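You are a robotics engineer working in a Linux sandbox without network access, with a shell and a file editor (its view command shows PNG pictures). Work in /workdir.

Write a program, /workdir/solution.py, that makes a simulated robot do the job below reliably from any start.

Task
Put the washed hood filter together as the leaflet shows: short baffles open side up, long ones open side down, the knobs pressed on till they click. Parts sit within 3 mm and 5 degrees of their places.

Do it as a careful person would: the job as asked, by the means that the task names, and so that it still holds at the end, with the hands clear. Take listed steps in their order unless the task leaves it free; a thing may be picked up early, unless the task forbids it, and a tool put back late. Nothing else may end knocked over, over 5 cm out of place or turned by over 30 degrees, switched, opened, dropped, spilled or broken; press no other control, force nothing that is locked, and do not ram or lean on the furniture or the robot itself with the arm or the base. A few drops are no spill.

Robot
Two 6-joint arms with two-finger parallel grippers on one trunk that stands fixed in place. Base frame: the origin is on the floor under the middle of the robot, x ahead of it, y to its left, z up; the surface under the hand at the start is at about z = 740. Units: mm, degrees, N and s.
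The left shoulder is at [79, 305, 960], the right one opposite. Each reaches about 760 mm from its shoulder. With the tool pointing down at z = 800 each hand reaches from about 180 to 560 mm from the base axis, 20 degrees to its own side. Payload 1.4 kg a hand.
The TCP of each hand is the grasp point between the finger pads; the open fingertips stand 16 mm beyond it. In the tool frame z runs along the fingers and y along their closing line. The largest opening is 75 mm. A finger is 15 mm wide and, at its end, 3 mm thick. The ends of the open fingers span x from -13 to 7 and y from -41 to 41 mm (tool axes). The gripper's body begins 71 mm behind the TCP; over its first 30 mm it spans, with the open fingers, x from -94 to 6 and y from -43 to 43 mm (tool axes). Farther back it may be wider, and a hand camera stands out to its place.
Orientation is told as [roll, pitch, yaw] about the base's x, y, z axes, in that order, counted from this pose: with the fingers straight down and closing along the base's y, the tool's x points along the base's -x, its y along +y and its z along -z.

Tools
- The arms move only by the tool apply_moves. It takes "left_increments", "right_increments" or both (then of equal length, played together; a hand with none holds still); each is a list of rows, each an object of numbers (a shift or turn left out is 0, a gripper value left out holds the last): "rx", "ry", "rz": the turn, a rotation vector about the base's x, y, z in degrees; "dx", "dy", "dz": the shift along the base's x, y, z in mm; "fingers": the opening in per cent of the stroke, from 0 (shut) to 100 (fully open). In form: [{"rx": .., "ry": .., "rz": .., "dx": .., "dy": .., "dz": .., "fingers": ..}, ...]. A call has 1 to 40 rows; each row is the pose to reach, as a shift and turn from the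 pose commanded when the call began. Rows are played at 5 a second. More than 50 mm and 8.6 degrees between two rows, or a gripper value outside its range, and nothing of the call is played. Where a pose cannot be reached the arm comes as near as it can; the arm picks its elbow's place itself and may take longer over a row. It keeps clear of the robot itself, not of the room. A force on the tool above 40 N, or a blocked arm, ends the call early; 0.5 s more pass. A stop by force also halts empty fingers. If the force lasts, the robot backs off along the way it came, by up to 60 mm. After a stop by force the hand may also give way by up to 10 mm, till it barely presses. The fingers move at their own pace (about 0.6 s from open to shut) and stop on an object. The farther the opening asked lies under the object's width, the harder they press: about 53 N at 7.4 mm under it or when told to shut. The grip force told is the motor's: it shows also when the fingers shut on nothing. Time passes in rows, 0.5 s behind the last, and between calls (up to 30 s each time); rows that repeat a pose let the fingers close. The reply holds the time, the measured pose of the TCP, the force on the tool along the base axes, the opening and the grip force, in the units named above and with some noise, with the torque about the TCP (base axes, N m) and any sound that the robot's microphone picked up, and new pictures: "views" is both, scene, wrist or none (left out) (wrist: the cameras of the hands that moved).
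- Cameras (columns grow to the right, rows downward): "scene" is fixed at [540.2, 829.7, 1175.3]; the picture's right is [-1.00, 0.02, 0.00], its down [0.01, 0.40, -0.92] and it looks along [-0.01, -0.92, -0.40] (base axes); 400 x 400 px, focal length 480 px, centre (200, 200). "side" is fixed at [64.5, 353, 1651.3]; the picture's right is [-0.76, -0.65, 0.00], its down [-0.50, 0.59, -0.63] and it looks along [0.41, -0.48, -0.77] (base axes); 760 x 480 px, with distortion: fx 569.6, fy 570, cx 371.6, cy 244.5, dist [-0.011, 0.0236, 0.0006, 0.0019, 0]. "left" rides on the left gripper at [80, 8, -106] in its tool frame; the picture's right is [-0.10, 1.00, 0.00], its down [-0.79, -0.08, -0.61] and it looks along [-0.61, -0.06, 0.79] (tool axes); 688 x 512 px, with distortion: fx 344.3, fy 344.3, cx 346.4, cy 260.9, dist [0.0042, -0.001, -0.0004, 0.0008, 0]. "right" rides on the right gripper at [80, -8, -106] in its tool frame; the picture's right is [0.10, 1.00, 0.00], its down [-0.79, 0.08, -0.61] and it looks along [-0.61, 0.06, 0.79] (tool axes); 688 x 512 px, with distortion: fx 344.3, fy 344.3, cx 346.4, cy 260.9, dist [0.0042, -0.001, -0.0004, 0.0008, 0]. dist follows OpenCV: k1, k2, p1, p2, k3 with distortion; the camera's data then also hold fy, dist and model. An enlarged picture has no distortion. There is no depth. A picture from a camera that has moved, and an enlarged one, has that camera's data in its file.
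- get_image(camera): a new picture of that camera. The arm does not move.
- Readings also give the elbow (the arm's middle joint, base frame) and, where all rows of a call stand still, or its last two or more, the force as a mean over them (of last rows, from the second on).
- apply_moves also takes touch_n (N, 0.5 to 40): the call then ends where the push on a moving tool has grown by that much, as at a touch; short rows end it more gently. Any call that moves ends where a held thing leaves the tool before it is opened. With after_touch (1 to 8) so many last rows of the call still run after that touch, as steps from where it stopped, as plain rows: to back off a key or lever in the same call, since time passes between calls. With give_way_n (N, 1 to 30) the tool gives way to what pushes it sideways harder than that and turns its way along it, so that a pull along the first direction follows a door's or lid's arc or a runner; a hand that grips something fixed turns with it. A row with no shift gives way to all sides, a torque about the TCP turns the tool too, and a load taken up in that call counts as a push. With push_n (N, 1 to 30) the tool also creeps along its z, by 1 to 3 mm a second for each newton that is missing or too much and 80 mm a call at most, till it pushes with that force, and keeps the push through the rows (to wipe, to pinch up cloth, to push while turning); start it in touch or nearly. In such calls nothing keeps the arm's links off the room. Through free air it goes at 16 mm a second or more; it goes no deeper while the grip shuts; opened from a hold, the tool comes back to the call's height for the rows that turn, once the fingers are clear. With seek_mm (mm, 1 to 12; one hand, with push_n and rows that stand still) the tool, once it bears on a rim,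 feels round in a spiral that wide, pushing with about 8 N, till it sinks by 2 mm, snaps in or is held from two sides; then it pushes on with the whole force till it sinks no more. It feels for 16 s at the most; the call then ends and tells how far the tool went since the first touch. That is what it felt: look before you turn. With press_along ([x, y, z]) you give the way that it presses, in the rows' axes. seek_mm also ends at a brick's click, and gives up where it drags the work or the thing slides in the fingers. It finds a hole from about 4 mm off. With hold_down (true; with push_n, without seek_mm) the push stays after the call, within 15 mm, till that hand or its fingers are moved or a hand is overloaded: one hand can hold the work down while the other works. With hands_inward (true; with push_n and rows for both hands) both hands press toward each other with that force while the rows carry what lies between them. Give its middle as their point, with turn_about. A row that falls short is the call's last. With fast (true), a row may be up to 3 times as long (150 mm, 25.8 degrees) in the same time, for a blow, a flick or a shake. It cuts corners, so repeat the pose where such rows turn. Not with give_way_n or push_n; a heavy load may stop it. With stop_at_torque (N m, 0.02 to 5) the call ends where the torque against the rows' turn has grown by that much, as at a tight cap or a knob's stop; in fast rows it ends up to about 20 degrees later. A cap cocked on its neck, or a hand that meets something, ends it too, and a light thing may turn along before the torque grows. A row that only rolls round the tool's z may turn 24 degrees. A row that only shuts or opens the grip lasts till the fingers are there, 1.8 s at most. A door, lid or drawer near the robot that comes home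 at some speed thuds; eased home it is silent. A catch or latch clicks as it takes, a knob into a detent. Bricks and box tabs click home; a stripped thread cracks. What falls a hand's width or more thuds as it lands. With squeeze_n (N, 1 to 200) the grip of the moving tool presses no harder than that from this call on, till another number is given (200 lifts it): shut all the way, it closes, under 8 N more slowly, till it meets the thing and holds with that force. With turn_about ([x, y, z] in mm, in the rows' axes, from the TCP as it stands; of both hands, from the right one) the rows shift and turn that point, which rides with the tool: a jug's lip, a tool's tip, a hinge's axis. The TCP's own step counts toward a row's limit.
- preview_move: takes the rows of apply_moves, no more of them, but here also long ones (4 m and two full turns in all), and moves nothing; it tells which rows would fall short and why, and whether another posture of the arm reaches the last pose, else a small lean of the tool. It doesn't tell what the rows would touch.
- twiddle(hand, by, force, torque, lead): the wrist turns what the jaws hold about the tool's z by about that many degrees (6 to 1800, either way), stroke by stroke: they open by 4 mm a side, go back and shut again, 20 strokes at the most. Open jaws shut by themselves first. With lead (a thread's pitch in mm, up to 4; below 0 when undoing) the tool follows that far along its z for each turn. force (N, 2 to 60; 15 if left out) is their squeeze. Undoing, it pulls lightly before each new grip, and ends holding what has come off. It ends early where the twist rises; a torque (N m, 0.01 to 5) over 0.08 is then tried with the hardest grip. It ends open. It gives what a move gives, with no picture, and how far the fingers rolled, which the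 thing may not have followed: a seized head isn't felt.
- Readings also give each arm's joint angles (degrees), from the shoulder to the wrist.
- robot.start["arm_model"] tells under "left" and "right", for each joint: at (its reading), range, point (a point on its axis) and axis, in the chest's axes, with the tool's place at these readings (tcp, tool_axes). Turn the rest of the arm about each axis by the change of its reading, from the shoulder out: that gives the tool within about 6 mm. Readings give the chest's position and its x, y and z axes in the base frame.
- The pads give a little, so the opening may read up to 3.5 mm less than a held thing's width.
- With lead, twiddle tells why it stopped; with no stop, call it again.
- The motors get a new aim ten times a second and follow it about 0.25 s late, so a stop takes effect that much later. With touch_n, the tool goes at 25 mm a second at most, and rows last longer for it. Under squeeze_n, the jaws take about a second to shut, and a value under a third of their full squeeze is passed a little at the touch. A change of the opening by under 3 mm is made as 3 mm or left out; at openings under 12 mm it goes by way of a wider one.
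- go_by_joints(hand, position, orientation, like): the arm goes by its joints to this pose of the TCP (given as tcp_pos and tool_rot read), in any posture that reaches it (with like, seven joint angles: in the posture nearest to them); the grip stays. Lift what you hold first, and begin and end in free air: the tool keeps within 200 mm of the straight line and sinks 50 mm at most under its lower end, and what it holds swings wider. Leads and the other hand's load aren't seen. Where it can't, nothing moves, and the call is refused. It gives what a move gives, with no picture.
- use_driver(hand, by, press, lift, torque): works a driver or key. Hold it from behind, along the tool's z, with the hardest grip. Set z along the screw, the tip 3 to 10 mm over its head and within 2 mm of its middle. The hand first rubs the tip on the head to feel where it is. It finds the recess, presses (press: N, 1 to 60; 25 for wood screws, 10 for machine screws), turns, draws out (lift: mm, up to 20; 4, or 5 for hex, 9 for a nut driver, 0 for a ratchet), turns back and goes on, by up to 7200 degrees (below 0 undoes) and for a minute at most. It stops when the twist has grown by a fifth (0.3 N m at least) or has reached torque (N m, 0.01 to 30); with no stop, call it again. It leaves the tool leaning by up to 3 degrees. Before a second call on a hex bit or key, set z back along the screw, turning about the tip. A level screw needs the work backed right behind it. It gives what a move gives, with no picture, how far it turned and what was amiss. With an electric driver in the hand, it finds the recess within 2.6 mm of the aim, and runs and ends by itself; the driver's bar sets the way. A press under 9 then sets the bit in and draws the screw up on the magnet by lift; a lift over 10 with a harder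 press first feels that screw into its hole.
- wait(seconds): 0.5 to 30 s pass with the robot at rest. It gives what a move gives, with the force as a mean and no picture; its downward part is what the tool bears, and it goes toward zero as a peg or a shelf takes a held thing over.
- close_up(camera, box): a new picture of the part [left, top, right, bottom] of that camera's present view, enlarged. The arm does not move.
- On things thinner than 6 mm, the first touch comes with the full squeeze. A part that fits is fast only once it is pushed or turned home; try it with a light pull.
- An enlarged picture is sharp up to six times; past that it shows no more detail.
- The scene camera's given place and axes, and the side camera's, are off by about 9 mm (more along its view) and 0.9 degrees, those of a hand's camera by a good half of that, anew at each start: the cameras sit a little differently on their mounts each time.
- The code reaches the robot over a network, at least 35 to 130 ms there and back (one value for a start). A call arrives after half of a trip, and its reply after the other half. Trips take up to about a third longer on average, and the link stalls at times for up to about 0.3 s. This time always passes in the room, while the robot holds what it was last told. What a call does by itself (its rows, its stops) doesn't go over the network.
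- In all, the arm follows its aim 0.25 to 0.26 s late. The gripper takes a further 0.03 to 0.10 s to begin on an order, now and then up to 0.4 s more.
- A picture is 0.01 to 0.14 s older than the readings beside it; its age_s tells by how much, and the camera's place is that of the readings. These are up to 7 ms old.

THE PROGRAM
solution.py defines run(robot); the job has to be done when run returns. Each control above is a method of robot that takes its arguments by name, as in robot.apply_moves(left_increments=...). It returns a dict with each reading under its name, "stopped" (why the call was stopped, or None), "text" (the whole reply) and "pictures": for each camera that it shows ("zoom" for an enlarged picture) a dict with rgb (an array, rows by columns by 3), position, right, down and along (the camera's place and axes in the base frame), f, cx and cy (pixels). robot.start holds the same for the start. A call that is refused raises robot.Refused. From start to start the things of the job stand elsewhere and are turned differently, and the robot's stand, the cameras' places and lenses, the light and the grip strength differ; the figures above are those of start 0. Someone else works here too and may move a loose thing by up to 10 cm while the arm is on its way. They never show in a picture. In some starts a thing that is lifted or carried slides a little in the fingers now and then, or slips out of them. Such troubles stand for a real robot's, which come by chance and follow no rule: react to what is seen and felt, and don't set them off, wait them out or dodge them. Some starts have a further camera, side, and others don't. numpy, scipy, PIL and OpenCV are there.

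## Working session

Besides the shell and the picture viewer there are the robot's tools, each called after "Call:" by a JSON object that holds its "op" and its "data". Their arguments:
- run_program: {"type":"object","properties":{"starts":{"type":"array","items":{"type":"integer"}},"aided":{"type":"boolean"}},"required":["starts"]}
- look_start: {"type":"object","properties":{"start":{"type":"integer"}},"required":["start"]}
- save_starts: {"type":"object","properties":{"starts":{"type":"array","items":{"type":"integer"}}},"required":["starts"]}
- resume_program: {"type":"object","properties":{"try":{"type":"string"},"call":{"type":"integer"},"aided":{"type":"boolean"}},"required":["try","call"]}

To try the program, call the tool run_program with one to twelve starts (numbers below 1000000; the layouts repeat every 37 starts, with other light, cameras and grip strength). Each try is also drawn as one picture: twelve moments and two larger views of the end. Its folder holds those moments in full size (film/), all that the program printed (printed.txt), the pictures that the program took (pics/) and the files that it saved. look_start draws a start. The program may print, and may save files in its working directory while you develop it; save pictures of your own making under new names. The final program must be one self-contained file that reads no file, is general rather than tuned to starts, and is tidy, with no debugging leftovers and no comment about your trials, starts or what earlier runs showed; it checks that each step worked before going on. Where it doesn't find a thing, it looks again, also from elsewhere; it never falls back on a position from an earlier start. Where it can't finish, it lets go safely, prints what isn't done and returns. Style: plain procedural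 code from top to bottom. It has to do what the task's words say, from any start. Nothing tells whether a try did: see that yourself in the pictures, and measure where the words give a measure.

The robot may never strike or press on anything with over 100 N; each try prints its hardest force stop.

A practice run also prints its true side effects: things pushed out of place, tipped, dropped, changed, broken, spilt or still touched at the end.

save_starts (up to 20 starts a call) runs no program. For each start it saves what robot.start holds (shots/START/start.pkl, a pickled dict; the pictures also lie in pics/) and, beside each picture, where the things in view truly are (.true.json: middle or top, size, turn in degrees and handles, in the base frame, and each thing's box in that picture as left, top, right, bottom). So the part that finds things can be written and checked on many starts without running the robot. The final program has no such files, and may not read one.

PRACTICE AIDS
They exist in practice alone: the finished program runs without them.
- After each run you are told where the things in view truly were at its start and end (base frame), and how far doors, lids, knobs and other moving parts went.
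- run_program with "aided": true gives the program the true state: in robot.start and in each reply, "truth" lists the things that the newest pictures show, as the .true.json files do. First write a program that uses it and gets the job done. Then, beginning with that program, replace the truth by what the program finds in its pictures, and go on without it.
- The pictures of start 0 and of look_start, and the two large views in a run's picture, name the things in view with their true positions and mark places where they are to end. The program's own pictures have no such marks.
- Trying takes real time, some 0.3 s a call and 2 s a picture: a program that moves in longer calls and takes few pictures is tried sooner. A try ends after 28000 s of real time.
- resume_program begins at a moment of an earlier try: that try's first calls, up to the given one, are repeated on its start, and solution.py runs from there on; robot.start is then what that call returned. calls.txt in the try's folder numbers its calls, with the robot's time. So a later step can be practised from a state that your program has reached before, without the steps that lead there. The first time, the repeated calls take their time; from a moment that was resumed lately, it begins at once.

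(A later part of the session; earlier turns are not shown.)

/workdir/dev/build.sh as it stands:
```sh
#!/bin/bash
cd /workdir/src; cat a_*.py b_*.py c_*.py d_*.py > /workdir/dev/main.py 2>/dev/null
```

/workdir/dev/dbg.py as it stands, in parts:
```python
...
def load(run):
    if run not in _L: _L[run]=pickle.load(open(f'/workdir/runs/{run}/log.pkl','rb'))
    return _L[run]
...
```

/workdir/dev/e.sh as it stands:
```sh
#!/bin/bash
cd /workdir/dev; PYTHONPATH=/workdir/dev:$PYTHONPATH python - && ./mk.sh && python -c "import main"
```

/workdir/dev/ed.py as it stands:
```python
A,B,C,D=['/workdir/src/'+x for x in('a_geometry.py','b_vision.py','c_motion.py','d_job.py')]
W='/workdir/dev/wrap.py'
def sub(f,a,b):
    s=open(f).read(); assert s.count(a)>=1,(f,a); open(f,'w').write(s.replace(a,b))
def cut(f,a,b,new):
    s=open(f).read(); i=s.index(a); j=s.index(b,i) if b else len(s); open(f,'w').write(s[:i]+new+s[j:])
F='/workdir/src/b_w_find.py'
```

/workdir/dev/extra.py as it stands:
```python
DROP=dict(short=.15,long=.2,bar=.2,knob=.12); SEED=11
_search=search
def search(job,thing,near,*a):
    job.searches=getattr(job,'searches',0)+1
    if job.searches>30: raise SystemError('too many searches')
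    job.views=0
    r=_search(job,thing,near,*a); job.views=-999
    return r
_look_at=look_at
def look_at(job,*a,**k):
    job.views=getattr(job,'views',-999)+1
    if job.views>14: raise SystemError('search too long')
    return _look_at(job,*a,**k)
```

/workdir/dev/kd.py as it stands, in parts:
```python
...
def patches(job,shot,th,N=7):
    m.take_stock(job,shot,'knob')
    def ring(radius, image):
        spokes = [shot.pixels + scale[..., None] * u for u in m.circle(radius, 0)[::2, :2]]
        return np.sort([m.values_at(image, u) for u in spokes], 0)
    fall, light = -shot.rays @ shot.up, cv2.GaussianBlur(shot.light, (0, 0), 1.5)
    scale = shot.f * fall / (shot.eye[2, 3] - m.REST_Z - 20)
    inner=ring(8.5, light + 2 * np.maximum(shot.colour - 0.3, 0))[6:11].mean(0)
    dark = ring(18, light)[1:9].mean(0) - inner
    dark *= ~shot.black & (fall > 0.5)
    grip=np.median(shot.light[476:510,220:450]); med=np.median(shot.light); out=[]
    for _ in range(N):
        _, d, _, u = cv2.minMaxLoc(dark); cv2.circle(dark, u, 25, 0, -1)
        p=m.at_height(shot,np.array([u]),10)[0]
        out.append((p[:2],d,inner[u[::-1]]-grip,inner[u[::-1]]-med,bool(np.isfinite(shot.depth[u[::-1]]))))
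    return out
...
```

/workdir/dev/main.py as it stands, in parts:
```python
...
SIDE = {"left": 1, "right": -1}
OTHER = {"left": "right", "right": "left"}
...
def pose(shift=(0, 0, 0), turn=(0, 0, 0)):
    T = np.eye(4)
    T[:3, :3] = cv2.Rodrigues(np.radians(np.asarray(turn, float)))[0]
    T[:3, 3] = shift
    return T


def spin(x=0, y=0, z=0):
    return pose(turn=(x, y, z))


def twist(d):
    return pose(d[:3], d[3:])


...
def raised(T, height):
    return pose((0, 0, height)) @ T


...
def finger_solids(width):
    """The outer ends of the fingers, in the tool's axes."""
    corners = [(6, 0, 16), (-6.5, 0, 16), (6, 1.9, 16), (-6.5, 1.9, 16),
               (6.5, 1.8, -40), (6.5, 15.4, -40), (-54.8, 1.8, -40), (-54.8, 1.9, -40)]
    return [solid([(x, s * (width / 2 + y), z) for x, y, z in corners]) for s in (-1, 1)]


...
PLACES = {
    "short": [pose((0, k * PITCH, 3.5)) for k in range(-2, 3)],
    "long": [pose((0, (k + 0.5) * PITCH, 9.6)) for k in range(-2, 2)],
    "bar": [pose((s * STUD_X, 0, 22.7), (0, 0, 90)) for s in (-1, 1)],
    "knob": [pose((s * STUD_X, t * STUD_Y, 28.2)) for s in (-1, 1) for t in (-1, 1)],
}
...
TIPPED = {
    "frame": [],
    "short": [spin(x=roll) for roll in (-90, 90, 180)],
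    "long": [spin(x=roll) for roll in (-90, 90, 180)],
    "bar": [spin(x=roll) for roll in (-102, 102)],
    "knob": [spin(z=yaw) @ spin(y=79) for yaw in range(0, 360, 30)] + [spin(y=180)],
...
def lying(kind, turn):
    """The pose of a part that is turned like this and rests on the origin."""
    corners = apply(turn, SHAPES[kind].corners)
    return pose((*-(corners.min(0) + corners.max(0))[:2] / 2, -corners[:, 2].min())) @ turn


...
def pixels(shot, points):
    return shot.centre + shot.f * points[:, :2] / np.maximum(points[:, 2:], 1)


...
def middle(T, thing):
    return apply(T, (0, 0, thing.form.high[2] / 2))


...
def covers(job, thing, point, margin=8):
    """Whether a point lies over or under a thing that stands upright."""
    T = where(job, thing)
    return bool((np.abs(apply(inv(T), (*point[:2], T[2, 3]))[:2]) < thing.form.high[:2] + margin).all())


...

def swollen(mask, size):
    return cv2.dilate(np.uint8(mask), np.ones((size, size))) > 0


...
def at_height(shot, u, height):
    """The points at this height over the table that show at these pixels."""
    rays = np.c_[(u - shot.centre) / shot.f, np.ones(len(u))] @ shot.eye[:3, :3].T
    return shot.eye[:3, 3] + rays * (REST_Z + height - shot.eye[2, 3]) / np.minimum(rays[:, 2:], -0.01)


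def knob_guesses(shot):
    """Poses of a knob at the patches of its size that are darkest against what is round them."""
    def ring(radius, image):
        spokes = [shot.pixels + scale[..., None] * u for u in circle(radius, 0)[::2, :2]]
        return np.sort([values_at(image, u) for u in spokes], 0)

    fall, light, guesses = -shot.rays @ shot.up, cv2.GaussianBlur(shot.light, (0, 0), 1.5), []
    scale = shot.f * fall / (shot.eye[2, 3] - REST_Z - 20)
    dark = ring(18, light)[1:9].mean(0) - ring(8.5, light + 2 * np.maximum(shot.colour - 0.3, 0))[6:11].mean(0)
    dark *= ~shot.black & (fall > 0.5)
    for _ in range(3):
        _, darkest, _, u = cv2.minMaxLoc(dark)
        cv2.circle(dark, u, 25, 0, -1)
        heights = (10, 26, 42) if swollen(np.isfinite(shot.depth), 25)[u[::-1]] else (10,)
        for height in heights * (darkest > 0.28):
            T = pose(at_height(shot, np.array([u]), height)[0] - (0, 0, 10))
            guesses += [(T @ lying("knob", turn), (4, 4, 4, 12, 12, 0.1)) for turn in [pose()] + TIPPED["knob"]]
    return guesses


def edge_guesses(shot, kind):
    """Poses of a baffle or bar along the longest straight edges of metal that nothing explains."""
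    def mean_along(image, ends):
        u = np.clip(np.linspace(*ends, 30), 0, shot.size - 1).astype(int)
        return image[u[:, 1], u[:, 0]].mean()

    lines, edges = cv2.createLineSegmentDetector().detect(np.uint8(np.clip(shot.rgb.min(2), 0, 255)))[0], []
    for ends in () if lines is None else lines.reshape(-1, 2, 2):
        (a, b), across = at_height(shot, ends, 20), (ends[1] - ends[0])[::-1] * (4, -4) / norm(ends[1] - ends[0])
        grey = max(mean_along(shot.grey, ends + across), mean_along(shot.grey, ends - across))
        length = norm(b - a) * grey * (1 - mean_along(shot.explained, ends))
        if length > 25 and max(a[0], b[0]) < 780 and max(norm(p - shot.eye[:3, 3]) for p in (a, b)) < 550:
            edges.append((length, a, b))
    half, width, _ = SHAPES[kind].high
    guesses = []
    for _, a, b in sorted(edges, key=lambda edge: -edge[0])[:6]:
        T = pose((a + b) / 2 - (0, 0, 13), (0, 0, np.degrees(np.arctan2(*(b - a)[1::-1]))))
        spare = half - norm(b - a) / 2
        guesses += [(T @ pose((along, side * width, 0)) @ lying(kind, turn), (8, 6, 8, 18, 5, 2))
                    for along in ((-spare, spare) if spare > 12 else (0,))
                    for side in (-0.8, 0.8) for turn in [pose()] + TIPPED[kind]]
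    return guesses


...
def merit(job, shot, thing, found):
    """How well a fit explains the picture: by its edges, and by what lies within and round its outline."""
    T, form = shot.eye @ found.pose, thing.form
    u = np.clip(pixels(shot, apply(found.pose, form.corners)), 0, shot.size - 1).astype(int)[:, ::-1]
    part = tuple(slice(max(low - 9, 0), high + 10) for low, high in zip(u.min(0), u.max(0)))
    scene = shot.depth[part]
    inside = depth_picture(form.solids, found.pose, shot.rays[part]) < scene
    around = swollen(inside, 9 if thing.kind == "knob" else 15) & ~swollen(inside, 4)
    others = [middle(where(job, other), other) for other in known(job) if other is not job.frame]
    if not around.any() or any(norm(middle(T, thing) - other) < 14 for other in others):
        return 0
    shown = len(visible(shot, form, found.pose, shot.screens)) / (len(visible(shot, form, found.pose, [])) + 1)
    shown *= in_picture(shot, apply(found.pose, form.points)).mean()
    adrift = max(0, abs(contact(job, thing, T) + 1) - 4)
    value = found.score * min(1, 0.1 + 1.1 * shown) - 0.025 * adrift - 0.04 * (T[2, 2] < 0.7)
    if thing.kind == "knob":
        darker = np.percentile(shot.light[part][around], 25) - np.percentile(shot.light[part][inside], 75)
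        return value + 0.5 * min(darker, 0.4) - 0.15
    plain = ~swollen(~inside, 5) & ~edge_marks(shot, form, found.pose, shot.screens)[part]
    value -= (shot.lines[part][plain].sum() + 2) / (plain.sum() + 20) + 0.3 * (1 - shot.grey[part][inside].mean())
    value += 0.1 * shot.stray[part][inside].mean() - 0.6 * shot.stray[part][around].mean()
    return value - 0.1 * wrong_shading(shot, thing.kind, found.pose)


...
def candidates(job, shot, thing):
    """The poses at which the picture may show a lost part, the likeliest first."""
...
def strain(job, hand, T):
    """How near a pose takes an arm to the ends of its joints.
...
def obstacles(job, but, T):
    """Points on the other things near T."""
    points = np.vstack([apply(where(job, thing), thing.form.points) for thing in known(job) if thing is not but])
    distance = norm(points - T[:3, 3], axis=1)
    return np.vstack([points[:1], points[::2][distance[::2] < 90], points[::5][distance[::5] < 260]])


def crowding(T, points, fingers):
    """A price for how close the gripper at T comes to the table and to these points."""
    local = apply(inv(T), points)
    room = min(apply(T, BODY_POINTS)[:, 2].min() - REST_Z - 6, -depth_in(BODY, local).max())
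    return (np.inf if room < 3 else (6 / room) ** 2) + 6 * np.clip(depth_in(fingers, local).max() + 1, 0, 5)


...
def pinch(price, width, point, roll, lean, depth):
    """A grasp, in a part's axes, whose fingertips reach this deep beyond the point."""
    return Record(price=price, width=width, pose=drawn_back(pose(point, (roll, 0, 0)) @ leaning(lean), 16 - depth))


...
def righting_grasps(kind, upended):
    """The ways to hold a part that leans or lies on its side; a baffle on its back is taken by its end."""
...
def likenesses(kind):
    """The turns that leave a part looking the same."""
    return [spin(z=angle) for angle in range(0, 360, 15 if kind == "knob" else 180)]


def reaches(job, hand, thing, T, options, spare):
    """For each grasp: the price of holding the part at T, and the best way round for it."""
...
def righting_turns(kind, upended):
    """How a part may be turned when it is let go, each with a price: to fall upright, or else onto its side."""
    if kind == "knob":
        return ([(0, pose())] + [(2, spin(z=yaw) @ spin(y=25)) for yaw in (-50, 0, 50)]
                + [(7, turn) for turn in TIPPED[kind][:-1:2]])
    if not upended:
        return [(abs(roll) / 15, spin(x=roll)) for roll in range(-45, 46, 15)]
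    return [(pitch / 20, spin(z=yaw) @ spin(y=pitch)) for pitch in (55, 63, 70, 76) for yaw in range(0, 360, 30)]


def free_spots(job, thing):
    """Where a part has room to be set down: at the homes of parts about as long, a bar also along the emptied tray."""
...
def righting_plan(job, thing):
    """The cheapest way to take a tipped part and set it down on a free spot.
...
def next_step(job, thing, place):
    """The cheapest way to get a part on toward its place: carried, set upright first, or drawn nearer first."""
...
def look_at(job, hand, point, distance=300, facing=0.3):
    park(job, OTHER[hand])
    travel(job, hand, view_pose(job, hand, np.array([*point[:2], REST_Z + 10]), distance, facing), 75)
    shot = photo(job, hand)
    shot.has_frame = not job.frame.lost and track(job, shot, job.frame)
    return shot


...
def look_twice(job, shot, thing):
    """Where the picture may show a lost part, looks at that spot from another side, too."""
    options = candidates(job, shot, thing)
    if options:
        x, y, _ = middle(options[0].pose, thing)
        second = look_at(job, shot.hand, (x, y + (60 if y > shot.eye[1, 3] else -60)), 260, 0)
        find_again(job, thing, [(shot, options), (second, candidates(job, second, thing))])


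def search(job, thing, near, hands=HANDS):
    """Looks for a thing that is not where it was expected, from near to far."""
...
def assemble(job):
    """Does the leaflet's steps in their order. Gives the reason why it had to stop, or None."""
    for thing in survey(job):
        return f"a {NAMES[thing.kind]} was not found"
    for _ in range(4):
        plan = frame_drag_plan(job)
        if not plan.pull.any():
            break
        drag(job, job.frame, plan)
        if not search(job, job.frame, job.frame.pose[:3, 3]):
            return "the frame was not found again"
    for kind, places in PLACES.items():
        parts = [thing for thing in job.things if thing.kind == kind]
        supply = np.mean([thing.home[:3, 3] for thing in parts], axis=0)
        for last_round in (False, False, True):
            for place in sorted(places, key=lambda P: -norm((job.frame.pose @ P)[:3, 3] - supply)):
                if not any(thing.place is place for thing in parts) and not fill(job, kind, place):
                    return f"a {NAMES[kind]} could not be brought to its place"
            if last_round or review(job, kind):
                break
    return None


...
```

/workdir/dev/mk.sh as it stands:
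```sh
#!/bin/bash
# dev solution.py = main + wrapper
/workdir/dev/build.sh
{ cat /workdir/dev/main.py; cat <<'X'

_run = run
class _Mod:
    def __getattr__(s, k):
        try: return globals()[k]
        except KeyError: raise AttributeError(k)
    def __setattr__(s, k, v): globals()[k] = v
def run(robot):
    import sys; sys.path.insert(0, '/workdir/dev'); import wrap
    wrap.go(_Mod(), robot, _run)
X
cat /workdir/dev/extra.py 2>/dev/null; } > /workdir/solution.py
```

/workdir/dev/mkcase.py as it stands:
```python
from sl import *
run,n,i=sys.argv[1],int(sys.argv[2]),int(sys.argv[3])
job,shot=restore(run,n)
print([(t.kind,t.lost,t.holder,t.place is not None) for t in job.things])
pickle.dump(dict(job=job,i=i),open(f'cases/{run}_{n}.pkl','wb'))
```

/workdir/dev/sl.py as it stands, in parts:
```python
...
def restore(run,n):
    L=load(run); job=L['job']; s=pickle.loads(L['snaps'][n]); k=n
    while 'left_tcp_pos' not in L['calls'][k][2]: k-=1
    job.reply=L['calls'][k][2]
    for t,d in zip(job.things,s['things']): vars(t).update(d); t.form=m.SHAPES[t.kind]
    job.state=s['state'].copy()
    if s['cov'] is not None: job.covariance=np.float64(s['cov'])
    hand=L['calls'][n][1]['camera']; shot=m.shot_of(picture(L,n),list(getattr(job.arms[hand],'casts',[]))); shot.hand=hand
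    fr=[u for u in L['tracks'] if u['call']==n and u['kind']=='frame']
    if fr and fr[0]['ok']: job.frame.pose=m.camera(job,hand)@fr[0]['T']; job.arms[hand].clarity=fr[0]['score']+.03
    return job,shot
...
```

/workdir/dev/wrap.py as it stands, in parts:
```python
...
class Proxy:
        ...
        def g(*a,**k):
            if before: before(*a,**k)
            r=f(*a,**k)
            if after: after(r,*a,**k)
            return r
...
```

```bash
cd /workdir; dev/e.sh <<'X'
from ed import *
cut(F,'''        darker = np.percentile(shot.light[part][around], 25)''','''    plain = ''','''        lightest = np.percentile(shot.light[part][inside], 75)
        if covers(job, job.frame, T[:3, 3], 0):   # the frame's gaps are dark as well, but not all through
            value -= 0.17 + 1.1 * max(lightest + 0.66 - np.median(shot.light), 0)
        return value + 0.5 * min(np.percentile(shot.light[part][around], 25) - lightest, 0.4) - 0.05
''')
sub(F,'''    dark *= ~shot.black & (fall > 0.5)
''','''    dark = (dark + 0.1 * np.isinf(shot.depth)) * (~shot.black & (fall > 0.5))
''')
sub(F,"for _ in range(3):\n        _, darkest","for _ in range(4):\n        _, darkest")
sub(D,'''        second = look_at(job, shot.hand, (x, y + (60 if y > shot.eye[1, 3] else -60)), 260, 0)
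''','''        hand = shot.hand if y * SIDE[shot.hand] > -40 else OTHER[shot.hand]
        second = look_at(job, hand, (x, y + (60 if y > shot.eye[1, 3] else -60)), 260, 0)
''')
X
cd dev; cat > ku.py <<'X'
from sl import *
import time
job,shot=restore('036_start197',458); th=job.things[13]; th.lost=False; th.holder=None
for h in m.HANDS: job.arms[h].misses=[]
print(job.frame.pose[:3,3])
for p in ((447,-70,761),(447,-70,763.8),(420,-90,759.8),(420,-90,763.8),(380,-300,763.8),(550,-300,763.8),(330,100,763.8)):
    th.pose=m.pose(p,(0,178,0)); t=time.time()
    opts=m.righting_grasps('knob',False)
    pk=m.reaches(job,'right',th,th.pose,opts,14)
    print(p,[(round(np.degrees(np.arctan2(g.pose[0,2],-g.pose[2,2]))),round(float(pr),1)) for g,(pr,_) in zip(opts,pk) if pr<99])
    pl=m.righting_plan(job,th); print('    ',round(pl.price,1),round(time.time()-t))
X
python ku.py; python - <<'X'
import pickle,numpy as np
R=pickle.load(open('/workdir/dev/ke2.pkl','rb'))
v=sorted([r for r in R if not r['true'] and not r['inframe']],key=lambda r:-r['merit'])[:6]
for r in v: print(r['run'],r['n'],round(r['merit'],2),r['p'].round(),r['ins'].round(2))
X
```

```text
[541.75 112.09 743.9 ]
(447, -70, 761) [(-165, 0.2), (-150, 0.1), (-135, 0.7), (150, 0.6), (165, 0.4), (180, 0.4), (180, 0.4)]
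     inf 3
(447, -70, 763.8) [(-165, 0.2), (-150, 0.1), (-135, 0.5), (150, 0.5), (165, 0.4), (180, 0.4), (180, 0.4)]
     inf 3
(420, -90, 759.8) [(-165, 0.2), (-150, 0.1), (-135, 1.1), (150, 0.5), (165, 0.3), (180, 0.3), (180, 0.3)]
     inf 3
(420, -90, 763.8) [(-165, 0.2), (-150, 0.1), (-135, 0.5), (150, 0.5), (165, 0.3), (180, 0.3), (180, 0.3)]
     inf 3
(380, -300, 763.8) [(-165, 0.1), (-150, 0.2), (-135, 0.6), (150, 0.4), (165, 0.2), (180, 0.2), (180, 0.2)]
     inf 2
(550, -300, 763.8) [(-165, 0.2), (-150, 0.1), (-135, 0.5), (150, 0.6), (165, 0.5), (180, 0.6), (180, 0.6)]
     inf 2
(330, 100, 763.8) [(-165, 0.2), (-150, 0.1), (-135, 0.5), (150, 0.6), (165, 0.6), (180, 0.6), (180, 0.5)]
     inf 3
034_start154 463 0.57 [ 455. -156.  759.] [1.08 0.92 0.79]
034_start154 463 0.55 [ 456. -156.  755.] [1.09 0.95 0.78]
036_start190 458 0.45 [ 533. -162.  764.] [0.92 0.84 0.74]
034_start154 463 0.42 [ 455. -156.  755.] [1.08 0.93 0.71]
034_start154 463 0.42 [ 453. -153.  758.] [1.07 0.89 0.67]
034_start154 465 0.26 [ 454. -156.  757.] [1.08 0.93 0.75]
```

```bash
cd /workdir/dev; cat > ku2.py <<'X'
from sl import *
job,shot=restore('036_start197',458); th=job.things[13]; th.lost=False; th.holder=None
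th.pose=m.pose((447,-70,761),(0,178,0))
opts=[g for g in m.righting_grasps('knob',False)]
for price,T in m.free_spots(job,th):
  best=[]
  for yaw in range(0,360,30):
    P=m.raised(T,1)@m.lying('knob',m.spin(z=yaw)@m.spin(y=79))
    for lean in (-135,135,-120,120):
      g=m.pinch(0,21,(0,0,12),0,lean,3)
      for S in m.likenesses('knob'):
        H=P@S@g.pose
        if H[2,2]>-.5: continue
        for h in m.HANDS:
          s=m.strain(job,h,H)
          if s<99: best.append((round(s,1),round(min(m.strain(job,h,m.raised(H,45)),999),1),round(min(m.crowding(H,m.obstacles(job,th,P),m.finger_solids(21)),999),1),h[0],lean,round(np.degrees(np.arccos(-H[2,2])))))
  best.sort()
  print(price,T[:2,3].round(),[b for b in best if abs(b[4])==135][:2],[b for b in best if abs(b[4])==120][:1])
X
python ku2.py | sed 's/np.float64//g'
```

```text
5 [356. 442.] [((0.3), (0.3), 999, 'l', -135, 56), ((0.3), (0.3), 999, 'l', -135, 56)] [((0.2), (0.2), (0.0), 'l', 120, 41)]
5 [419. 446.] [((0.3), (0.2), 999, 'l', 135, 58), ((0.3), (0.3), 999, 'l', -135, 58)] [((0.2), (0.2), (0.0), 'l', 120, 41)]
5 [482. 442.] [((0.2), (0.2), 999, 'l', 135, 56), ((0.2), (0.2), 999, 'l', 135, 56)] [((0.2), (0.1), (0.0), 'l', 120, 41)]
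5 [544. 446.] [((0.2), (0.2), 999, 'l', 135, 56), ((0.2), (0.2), 999, 'l', 135, 56)] [((0.1), (0.1), (0.0), 'l', 120, 41)]
5 [607. 442.] [((0.2), (0.1), 999, 'l', 135, 56), ((0.2), (0.1), 999, 'l', 135, 56)] [((0.1), (0.1), (0.0), 'l', 120, 41)]
5 [ 446. -248.] [((0.2), (0.2), 999, 'l', 135, 58), ((0.2), (0.2), 999, 'l', 135, 58)] [((0.2), (0.2), (0.0), 'r', 120, 41)]
5 [ 383. -246.] [((0.2), (0.2), 999, 'l', 135, 56), ((0.2), (0.2), 999, 'l', 135, 56)] [((0.2), (0.2), (0.0), 'r', 120, 41)]
5 [ 509. -257.] [((0.2), (0.2), 999, 'r', 135, 56), ((0.2), (0.2), 999, 'r', 135, 56)] [((0.1), (0.1), (0.0), 'r', 120, 41)]
5 [ 572. -259.] [((0.2), (0.1), 999, 'r', 135, 56), ((0.2), (0.1), 999, 'r', 135, 56)] [((0.1), (0.1), (0.0), 'r', 120, 41)]
5 [302. 119.] [((0.2), (0.2), 999, 'r', 135, 56), ((0.2), (0.2), 999, 'r', 135, 56)] [((0.1), (0.1), (0.0), 'r', 120, 41)]
5 [350. 124.] [((0.2), (0.2), 999, 'r', 135, 56), ((0.2), (0.2), 999, 'r', 135, 56)] [((0.1), (0.1), (0.0), 'r', 120, 41)]
2 [ 323. -212.] [((0.2), (0.1), 999, 'l', 135, 56), ((0.2), (0.2), 999, 'l', 135, 56)] [((0.2), (0.2), (0.0), 'l', 120, 41)]
2 [ 328. -158.] [((0.2), (0.2), 999, 'l', 135, 56), ((0.2), (0.2), 999, 'l', 135, 56)] [((0.1), (0.1), (0.0), 'l', 120, 41)]
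2 [ 319. -266.] [((0.2), (0.2), 999, 'l', 135, 56), ((0.2), (0.2), 999, 'l', 135, 56)] [((0.2), (0.2), (0.1), 'l', 120, 43)]
2 [ 314. -320.] [((0.3), (0.2), 999, 'l', 135, 58), ((0.3), (0.2), 999, 'l', 135, 58)] [((0.2), (0.2), 999, 'l', 120, 60)]
5 [447. -70.] [((0.2), (0.2), 999, 'l', 135, 56), ((0.2), (0.2), 999, 'l', 135, 56)] [((0.1), (0.1), (0.0), 'l', 120, 41)]
```

```bash
cd /workdir; dev/e.sh <<'X'
from ed import *
sub(C,'''                + [(7, turn) for turn in TIPPED[kind][:-1:2]])''','''                + [(tilt / 11, spin(z=yaw) @ spin(y=tilt)) for yaw in range(0, 360, 60) for tilt in (79, 100)])''')
X
cd dev; python ku.py | grep -v "^(" ; grep -c INJECT ../runs/036_start188/trace.txt; grep -n INJECT ../runs/036_start188/trace.txt | tail -2; sed -n '629,637p' ../runs/036_start188/calls.txt; python mkcase.py 036_start188 629 13
sed -i "s/^CASES=.*/CASES=['036_start188_629']/; /review/d" extra_resume2.py; cp extra_resume2.py extra.py; ./mk.sh
```

```text
[541.75 112.09 743.9 ]
     12.8 6
     12.5 6
     13.1 6
     12.6 6
     12.7 4
     12.5 4
     12.5 6
5
577: 532    INJECT row 21 of 24
680: 626    INJECT row 15 of 15
629 1387.5 s apply_moves
630 1388.7 s apply_moves
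631 1392.8 s apply_moves
632 1393.8 s apply_moves
633 1396.9 s apply_moves
634 1396.9 s get_image
635 1406.7 s apply_moves
636 1406.7 s get_image
637 1428.8 s apply_moves
[('frame', False, None, False), ('short', False, 'frame', True), ('short', False, 'frame', True), ('short', False, 'frame', True), ('short', False, 'frame', True), ('short', False, 'frame', True), ('long', False, 'frame', True), ('long', False, 'frame', True), ('long', False, 'frame', True), ('long', False, 'frame', True), ('bar', False, 'frame', True), ('bar', False, 'frame', True), ('knob', False, 'frame', True), ('knob', True, None, False), ('knob', False, 'frame', True), ('knob', False, 'frame', True)]
```

Call:
{"op": "resume_program", "data": {"try": "036_start188", "call": 633, "aided": true}}

```text
start 188: the program ran to its end; ended at 3727 s after 437 calls; force stops 1, the hardest at 40 N; side effects: none; picture: runs/037_start188/film.png
truly, at the start (base frame, mm): filter frame middle [562.0, 50.0, 763.0], turned -90.0 degrees; short baffle middle [363.0, 388.0, 750.0], turned 3.0 degrees; short baffle middle [426.0, 394.0, 750.0], turned 1.0 degrees; short baffle middle [489.0, 391.0, 750.0], turned 3.0 degrees; short baffle middle [552.0, 397.0, 750.0], turned 1.0 degrees; short baffle middle [615.0, 395.0, 750.0], turned 3.0 degrees; long baffle middle [446.0, -302.0, 750.0], turned -14.0 degrees; long baffle middle [508.0, -313.0, 750.0], turned -12.0 degrees; long baffle middle [569.0, -331.0, 750.0], turned -14.0 degrees; long baffle middle [631.0, -342.0, 750.0], turned -12.0 degrees; clamp bar middle [357.0, 83.0, 762.0], turned -90.0 degrees; clamp bar middle [405.0, 83.0, 762.0], turned -90.0 degrees; black snap knob middle [404.0, -206.0, 754.0], turned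 -103.0 degrees; black snap knob middle [392.0, -259.0, 754.0], turned -103.0 degrees; black snap knob middle [379.0, -311.0, 754.0], turned -103.0 degrees; black snap knob middle [367.0, -364.0, 754.0], turned -103.0 degrees
truly, at the end (base frame, mm): filter frame middle [564.0, 52.0, 763.0], turned -90.0 degrees; short baffle middle [563.0, -52.0, 754.0], turned -90.0 degrees; short baffle middle [563.0, 0.0, 754.0], turned -90.0 degrees; short baffle middle [564.0, 52.0, 754.0], turned -90.0 degrees; short baffle middle [563.0, 104.0, 754.0], turned -90.0 degrees; short baffle middle [563.0, 155.0, 754.0], turned -90.0 degrees; long baffle middle [563.0, 130.0, 760.0], turned 90.0 degrees; long baffle middle [563.0, 78.0, 760.0], turned -90.0 degrees; long baffle middle [564.0, 26.0, 760.0], turned -90.0 degrees; long baffle middle [564.0, -26.0, 760.0], turned -90.0 degrees; clamp bar middle [652.0, 51.0, 785.0], turned -90.0 degrees; clamp bar middle [476.0, 52.0, 785.0], turned -90.0 degrees; black snap knob middle [446.0, -82.0, 752.0], turned -98.0 degrees; black snap knob middle [652.0, -80.0, 784.0], turned -134.0 degrees; black snap knob middle [475.0, 184.0, 784.0], turned -118.0 degrees; black snap knob middle [652.0, 184.0, 784.0], turned -29.0 degrees
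036_start188_629 0.4
filled False
filled False
res -- calls 437 real 2866 in calls 1362 cpu 1501
```

```bash
cd /workdir; grep -vE "settle|force|frame0" runs/037_start188/trace.txt | cut -c1-170 | head -70
```

```text
   0  SEARCH knob13 near [475.8 -79.  793.8]
  10   FOUND True [449.8 -79.7 762.6   0.5 160.1  -1.5]
  10 FILL knob [ -88.7 -132.2   28.2] t=1459
  10  SEARCH knob13 near [449.8 -79.7 762.6]
  14   FOUND True [450.2 -80.5 763.1   0.1 161.9   1.6]
  14  SEARCH knob13 near [450.2 -80.5 763.1]
  18   FOUND True [449.9 -80.2 762.9   0.2 161.3   0.8]
  18  SEARCH knob13 near [449.9 -80.2 762.9]
  22   FOUND True [450.  -80.4 761.8  -0.  161.7   0.6]
  22  SEARCH knob13 near [450.  -80.4 761.8]
  26   FOUND True [447.4 -80.2 762.1   0.1 161.8   1.2]
  26  SEARCH knob13 near [447.4 -80.2 762.1]
  30   FOUND True [447.4 -80.2 762.1   0.  162.2   1.9]
  30  SEARCH knob13 near [447.4 -80.2 762.1]
  74   FOUND True [443.2 -83.9 770.5  -0.1 162.9   3.4]
  74  pick right knob13 at [443.2 -83.9 770.5] up=-0.96 g=[-1.8 -6.8  4.9] z=[1.8 6.8 7.1] price 12.1
  76      #33 r knob13 ok 0.79 [-5.8  2.3 11.3  1.2  1.3  0. ]
  79     TRIM right [ 0.5  1.8 -0.2 -1.8 -1.1  0.4]
  80      #35 r knob13 ok 0.74 [ 0.4  0.9  1.7 -0.2 -0.1  0. ]
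  81     TRIM right [ 0.7  1.8  0.2 -1.8 -1.8  0.6]
  82     TRIM right [ 1.8  1.8  0.2 -1.8 -1.8  0.5]
  83     TRIM right [ 1.8  1.8  0.3 -1.8 -1.8  0.2]
  86     TRIM right [ 1.8  1.8  0.8 -1.8 -1.8  0.1]
  86   picked False w=34.9
  86  SEARCH knob13 near [451.7 -82.7 761.4]
 136   FOUND True [444.2 -84.3 769.7   0.1 163.1   3.4]
 136  pick right knob13 at [444.2 -84.3 769.7] up=-0.96 g=[-0.  -9.2  2.8] z=[0.  7.1 7.1] price 12.8
 138      #57 r knob13 ok 0.75 [-4.5  2.5 10.3  1.4  1.5  0. ]
 140      #59 r knob13 ok 0.70 [-0.2  2.1  1.2 -0.3  0.2  0. ]
 142     TRIM right [ 1.5  1.8 -0.1 -1.8 -0.1  0.1]
 143     TRIM right [ 1.8  1.8 -0.  -1.8  0.3  0. ]
 146   picked False w=34.9
 146  SEARCH knob13 near [451.  -82.1 761.4]
 211   FOUND True [789.3 152.2 760.5  80.1  48.4 -95.9]
 211  SEARCH knob13 near [789.3 152.2 760.5]
 215   FOUND True [786.4 155.3 762.4  79.   72.4 -68.3]
 215  SEARCH knob13 near [786.4 155.3 762.4]
 219   FOUND True [797.4 149.9 757.4  82.4  72.  -69.2]
 219  SEARCH knob13 near [797.4 149.9 757.4]
 233   FOUND True [803.1 160.1 751.6  72.1  78.7 -60.9]
 233  SEARCH knob13 near [803.1 160.1 751.6]
 255   FOUND True [787.5 155.4 760.7  74.   76.9 -62.4]
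 255  SEARCH knob13 near [787.5 155.4 760.7]
 263   FOUND True [812.5 134.5 750.6 -92.4  12.2 133.4]
 263 FILL knob [ -88.7 -132.2   28.2] t=2752
 263  SEARCH knob13 near [812.5 134.5 750.6]
 267   FOUND True [ 806.5  145.2  753.   101.7    6.  -144.7]
 267  SEARCH knob13 near [806.5 145.2 753. ]
 271   FOUND True [792.4 156.7 758.9  75.3  75.6 -62.9]
 271  SEARCH knob13 near [792.4 156.7 758.9]
 279   FOUND True [803.4 148.  753.8  77.7  69.5 -72.3]
 279  SEARCH knob13 near [803.4 148.  753.8]
 293   FOUND True [803.8 147.3 752.1  74.7  68.7 -70.8]
 293  SEARCH knob13 near [803.8 147.3 752.1]
 321   FOUND True [795.4 128.9 749.6 -38.4  60.1  54.7]
 321  SEARCH knob13 near [795.4 128.9 749.6]
 325   FOUND True [ 803.6  147.2  761.4    0.3 -170.6  -19.4]
 325  SEARCH knob13 near [803.6 147.2 761.4]
 339   FOUND True [796.9 158.8 754.6  73.   79.  -61.4]
 339  SEARCH knob13 near [796.9 158.8 754.6]
 361   FOUND True [796.9 151.2 758.6  86.4  43.2 -93.7]
 361  SEARCH knob13 near [796.9 151.2 758.6]
 369   FOUND True [812.6 134.6 750.9 -92.1  12.8 132.8]
 369  SEARCH knob13 near [812.6 134.6 750.9]
 395   FOUND True [793.6 129.1 750.8 -37.9  58.8  55. ]
 395  SEARCH knob13 near [793.6 129.1 750.8]
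 399   FOUND True [803.1 149.5 742.4  -2.4   0.6  -0.1]
 399  SEARCH knob13 near [803.1 149.5 742.4]
 425   FOUND True [ 812.9  137.6  750.  -104.4    3.2  144.3]
 425  SEARCH knob13 near [812.9 137.6 750. ]
```

```bash
cd /workdir; grep -n -B4 -A2 "STOP" runs/037_start188/trace.txt | cut -c1-200; grep -c " pick " runs/037_start188/trace.txt
```

```text
88- 140      #59 r knob13 ok 0.70 [-0.2  2.1  1.2 -0.3  0.2  0. ]
89- 142     TRIM right [ 1.5  1.8 -0.1 -1.8 -0.1  0.1]
90- 143     TRIM right [ 1.8  1.8 -0.  -1.8  0.3  0. ]
91- 143     settle n=3 [ 5.4 -9.   8.8]
92: 144    STOP stopped in row 2 (right hand): the force on the tool passed its limit at 40 N (the readings are from after the stop); the commanded pose is now the measured one
93- 146   picked False w=34.9
94- 146  SEARCH knob13 near [451.  -82.1 761.4]
2
```

```bash
cd /workdir; python - <<'X'
import glob,re,numpy as np
R=[]
for f in sorted(glob.glob('runs/03[1-6]*/trace.txt')):
    last=None
    for l in open(f):
        k=re.search(r'settle n=\d+ \[(.*)\]',l)
        if k: last=np.linalg.norm([float(x) for x in k[1].split()])
        if ' pick ' in l: last=None; pk=l
        if 'picked' in l and last is not None: R.append((round(last,1),'True' in l,f[5:17],pk.split()[3]))
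R.sort(reverse=True); print(len(R),[(float(a),*b) for a,*b in R[:14]])
X
dev/e.sh <<'X'
from ed import *
sub(C,'''for tilt in (79, 100)])''','''for tilt in (79, 100)]
                + [(12, spin(y=180))])''')
sub(C,'''"""How a part may be turned when it is let go, each with a price: to fall upright, or else onto its side."""''','''"""How a part may be turned when it is let go, each with a price: best so that it falls upright."""''')
sub(F,'''    dark = (dark + 0.1 * np.isinf(shot.depth)) * (~shot.black & (fall > 0.5))
''','''    ahead = at_height(shot, shot.pixels.reshape(-1, 2), 20)[:, 0].reshape(fall.shape)
    dark = (dark + 0.1 * np.isinf(shot.depth)) * (~shot.black & (fall > 0.5) & (ahead < FARTHEST))
''')
sub(F,"max(a[0], b[0]) < 780 and","max(a[0], b[0]) < FARTHEST and")
sub(F,'''def swollen(''','''FARTHEST = 760   # the arms take nothing from farther ahead than this


def swollen(''')
X
cd dev; python mkcase.py 036_start188 629 13 >/dev/null; cat > ku3.py <<'X'
from sl import *
job,shot=restore('036_start188',678); th=job.things[13]; th.refuted=[]
for h in m.HANDS: job.arms[h].misses=[]
c=m.candidates(job,shot,th); print([(m.middle(f.pose,th).round(),round(f.merit,2)) for f in c])
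th.lost=False
for P in (m.twist([449.8,-79.7,762.6,0.5,160.1,-1.5]),m.twist([443.2,-83.9,770.5,0,162.9,3.4])):
    th.pose=P; p=m.next_step(job,th,m.PLACES['knob'][0]); print(round(p.price,1),p.hand,p.goal[:3,3],p.goal[2,2],(P@p.grasp)[:3,2])
X
time python ku3.py
```

```text
716 [(10.3, True, '036_start203', 'knob12'), (10.3, False, '036_start188', 'knob13'), (6.9, True, '036_start188', 'long9'), (6.6, True, '031_start120', 'short2'), (6.2, True, '036_start197', 'knob13'), (5.6, True, '034_start154', 'long8'), (4.8, True, '036_start192', 'short3'), (4.7, True, '031_start83/', 'short4'), (4.3, True, '033_start125', 'short5'), (4.2, True, '031_start91/', 'short3'), (4.2, False, '036_start188', 'knob13'), (4.0, True, '036_start197', 'short2'), (3.6, True, '031_start120', 'short3'), (3.5, True, '032_start83/', 'short1')]
[(array([452., -81., 754.]), np.float64(0.79)), (array([450., -71., 761.]), np.float64(0.55)), (array([452., -81., 752.]), np.float64(0.55)), (array([453., -80., 754.]), np.float64(0.54)), (array([453., -83., 751.]), np.float64(0.54)), (array([452., -79., 752.]), np.float64(0.47))]
14.4 right [ 389.03 -309.45  764.79] -0.9999999516511489 [ 0.34 -0.02 -0.94]
12.6 right [ 408.88 -196.13  759.03] -0.17375894407237957 [ 0.2   0.74 -0.65]
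real	0m26.666s
user	0m25.661s
sys	0m0.668s
```

```bash
cd /workdir; dev/build.sh; cp dev/main.py solution.py; cp dev/main.py dev/good_038.py; awk 'length>120' solution.py; python - <<'X'
import ast,collections
src=open('/workdir/solution.py').read(); t=ast.parse(src)
loads=collections.Counter(n.id for n in ast.walk(t) if isinstance(n,ast.Name) and isinstance(n.ctx,ast.Load))
top=[n.name for n in t.body if isinstance(n,ast.FunctionDef)]+[x.id for n in t.body if isinstance(n,ast.Assign) for x in ast.walk(n.targets[0]) if isinstance(x,ast.Name)]
print('unused',[n for n in top if not loads[n]],'dups',[n for n,c in collections.Counter(top).items() if c>1])
X
grep -nE "open\(|pickle|truth|print\(" solution.py; wc -l solution.py; df -h /workdir | tail -1
```

```text
unused ['run'] dups []
1720:    print(f"Stopped because {trouble}. Not in place: {', '.join(missing)}." if trouble else "The filter is assembled.")
1720 solution.py
/dev/vda        252G   18G   65G  22% /
```

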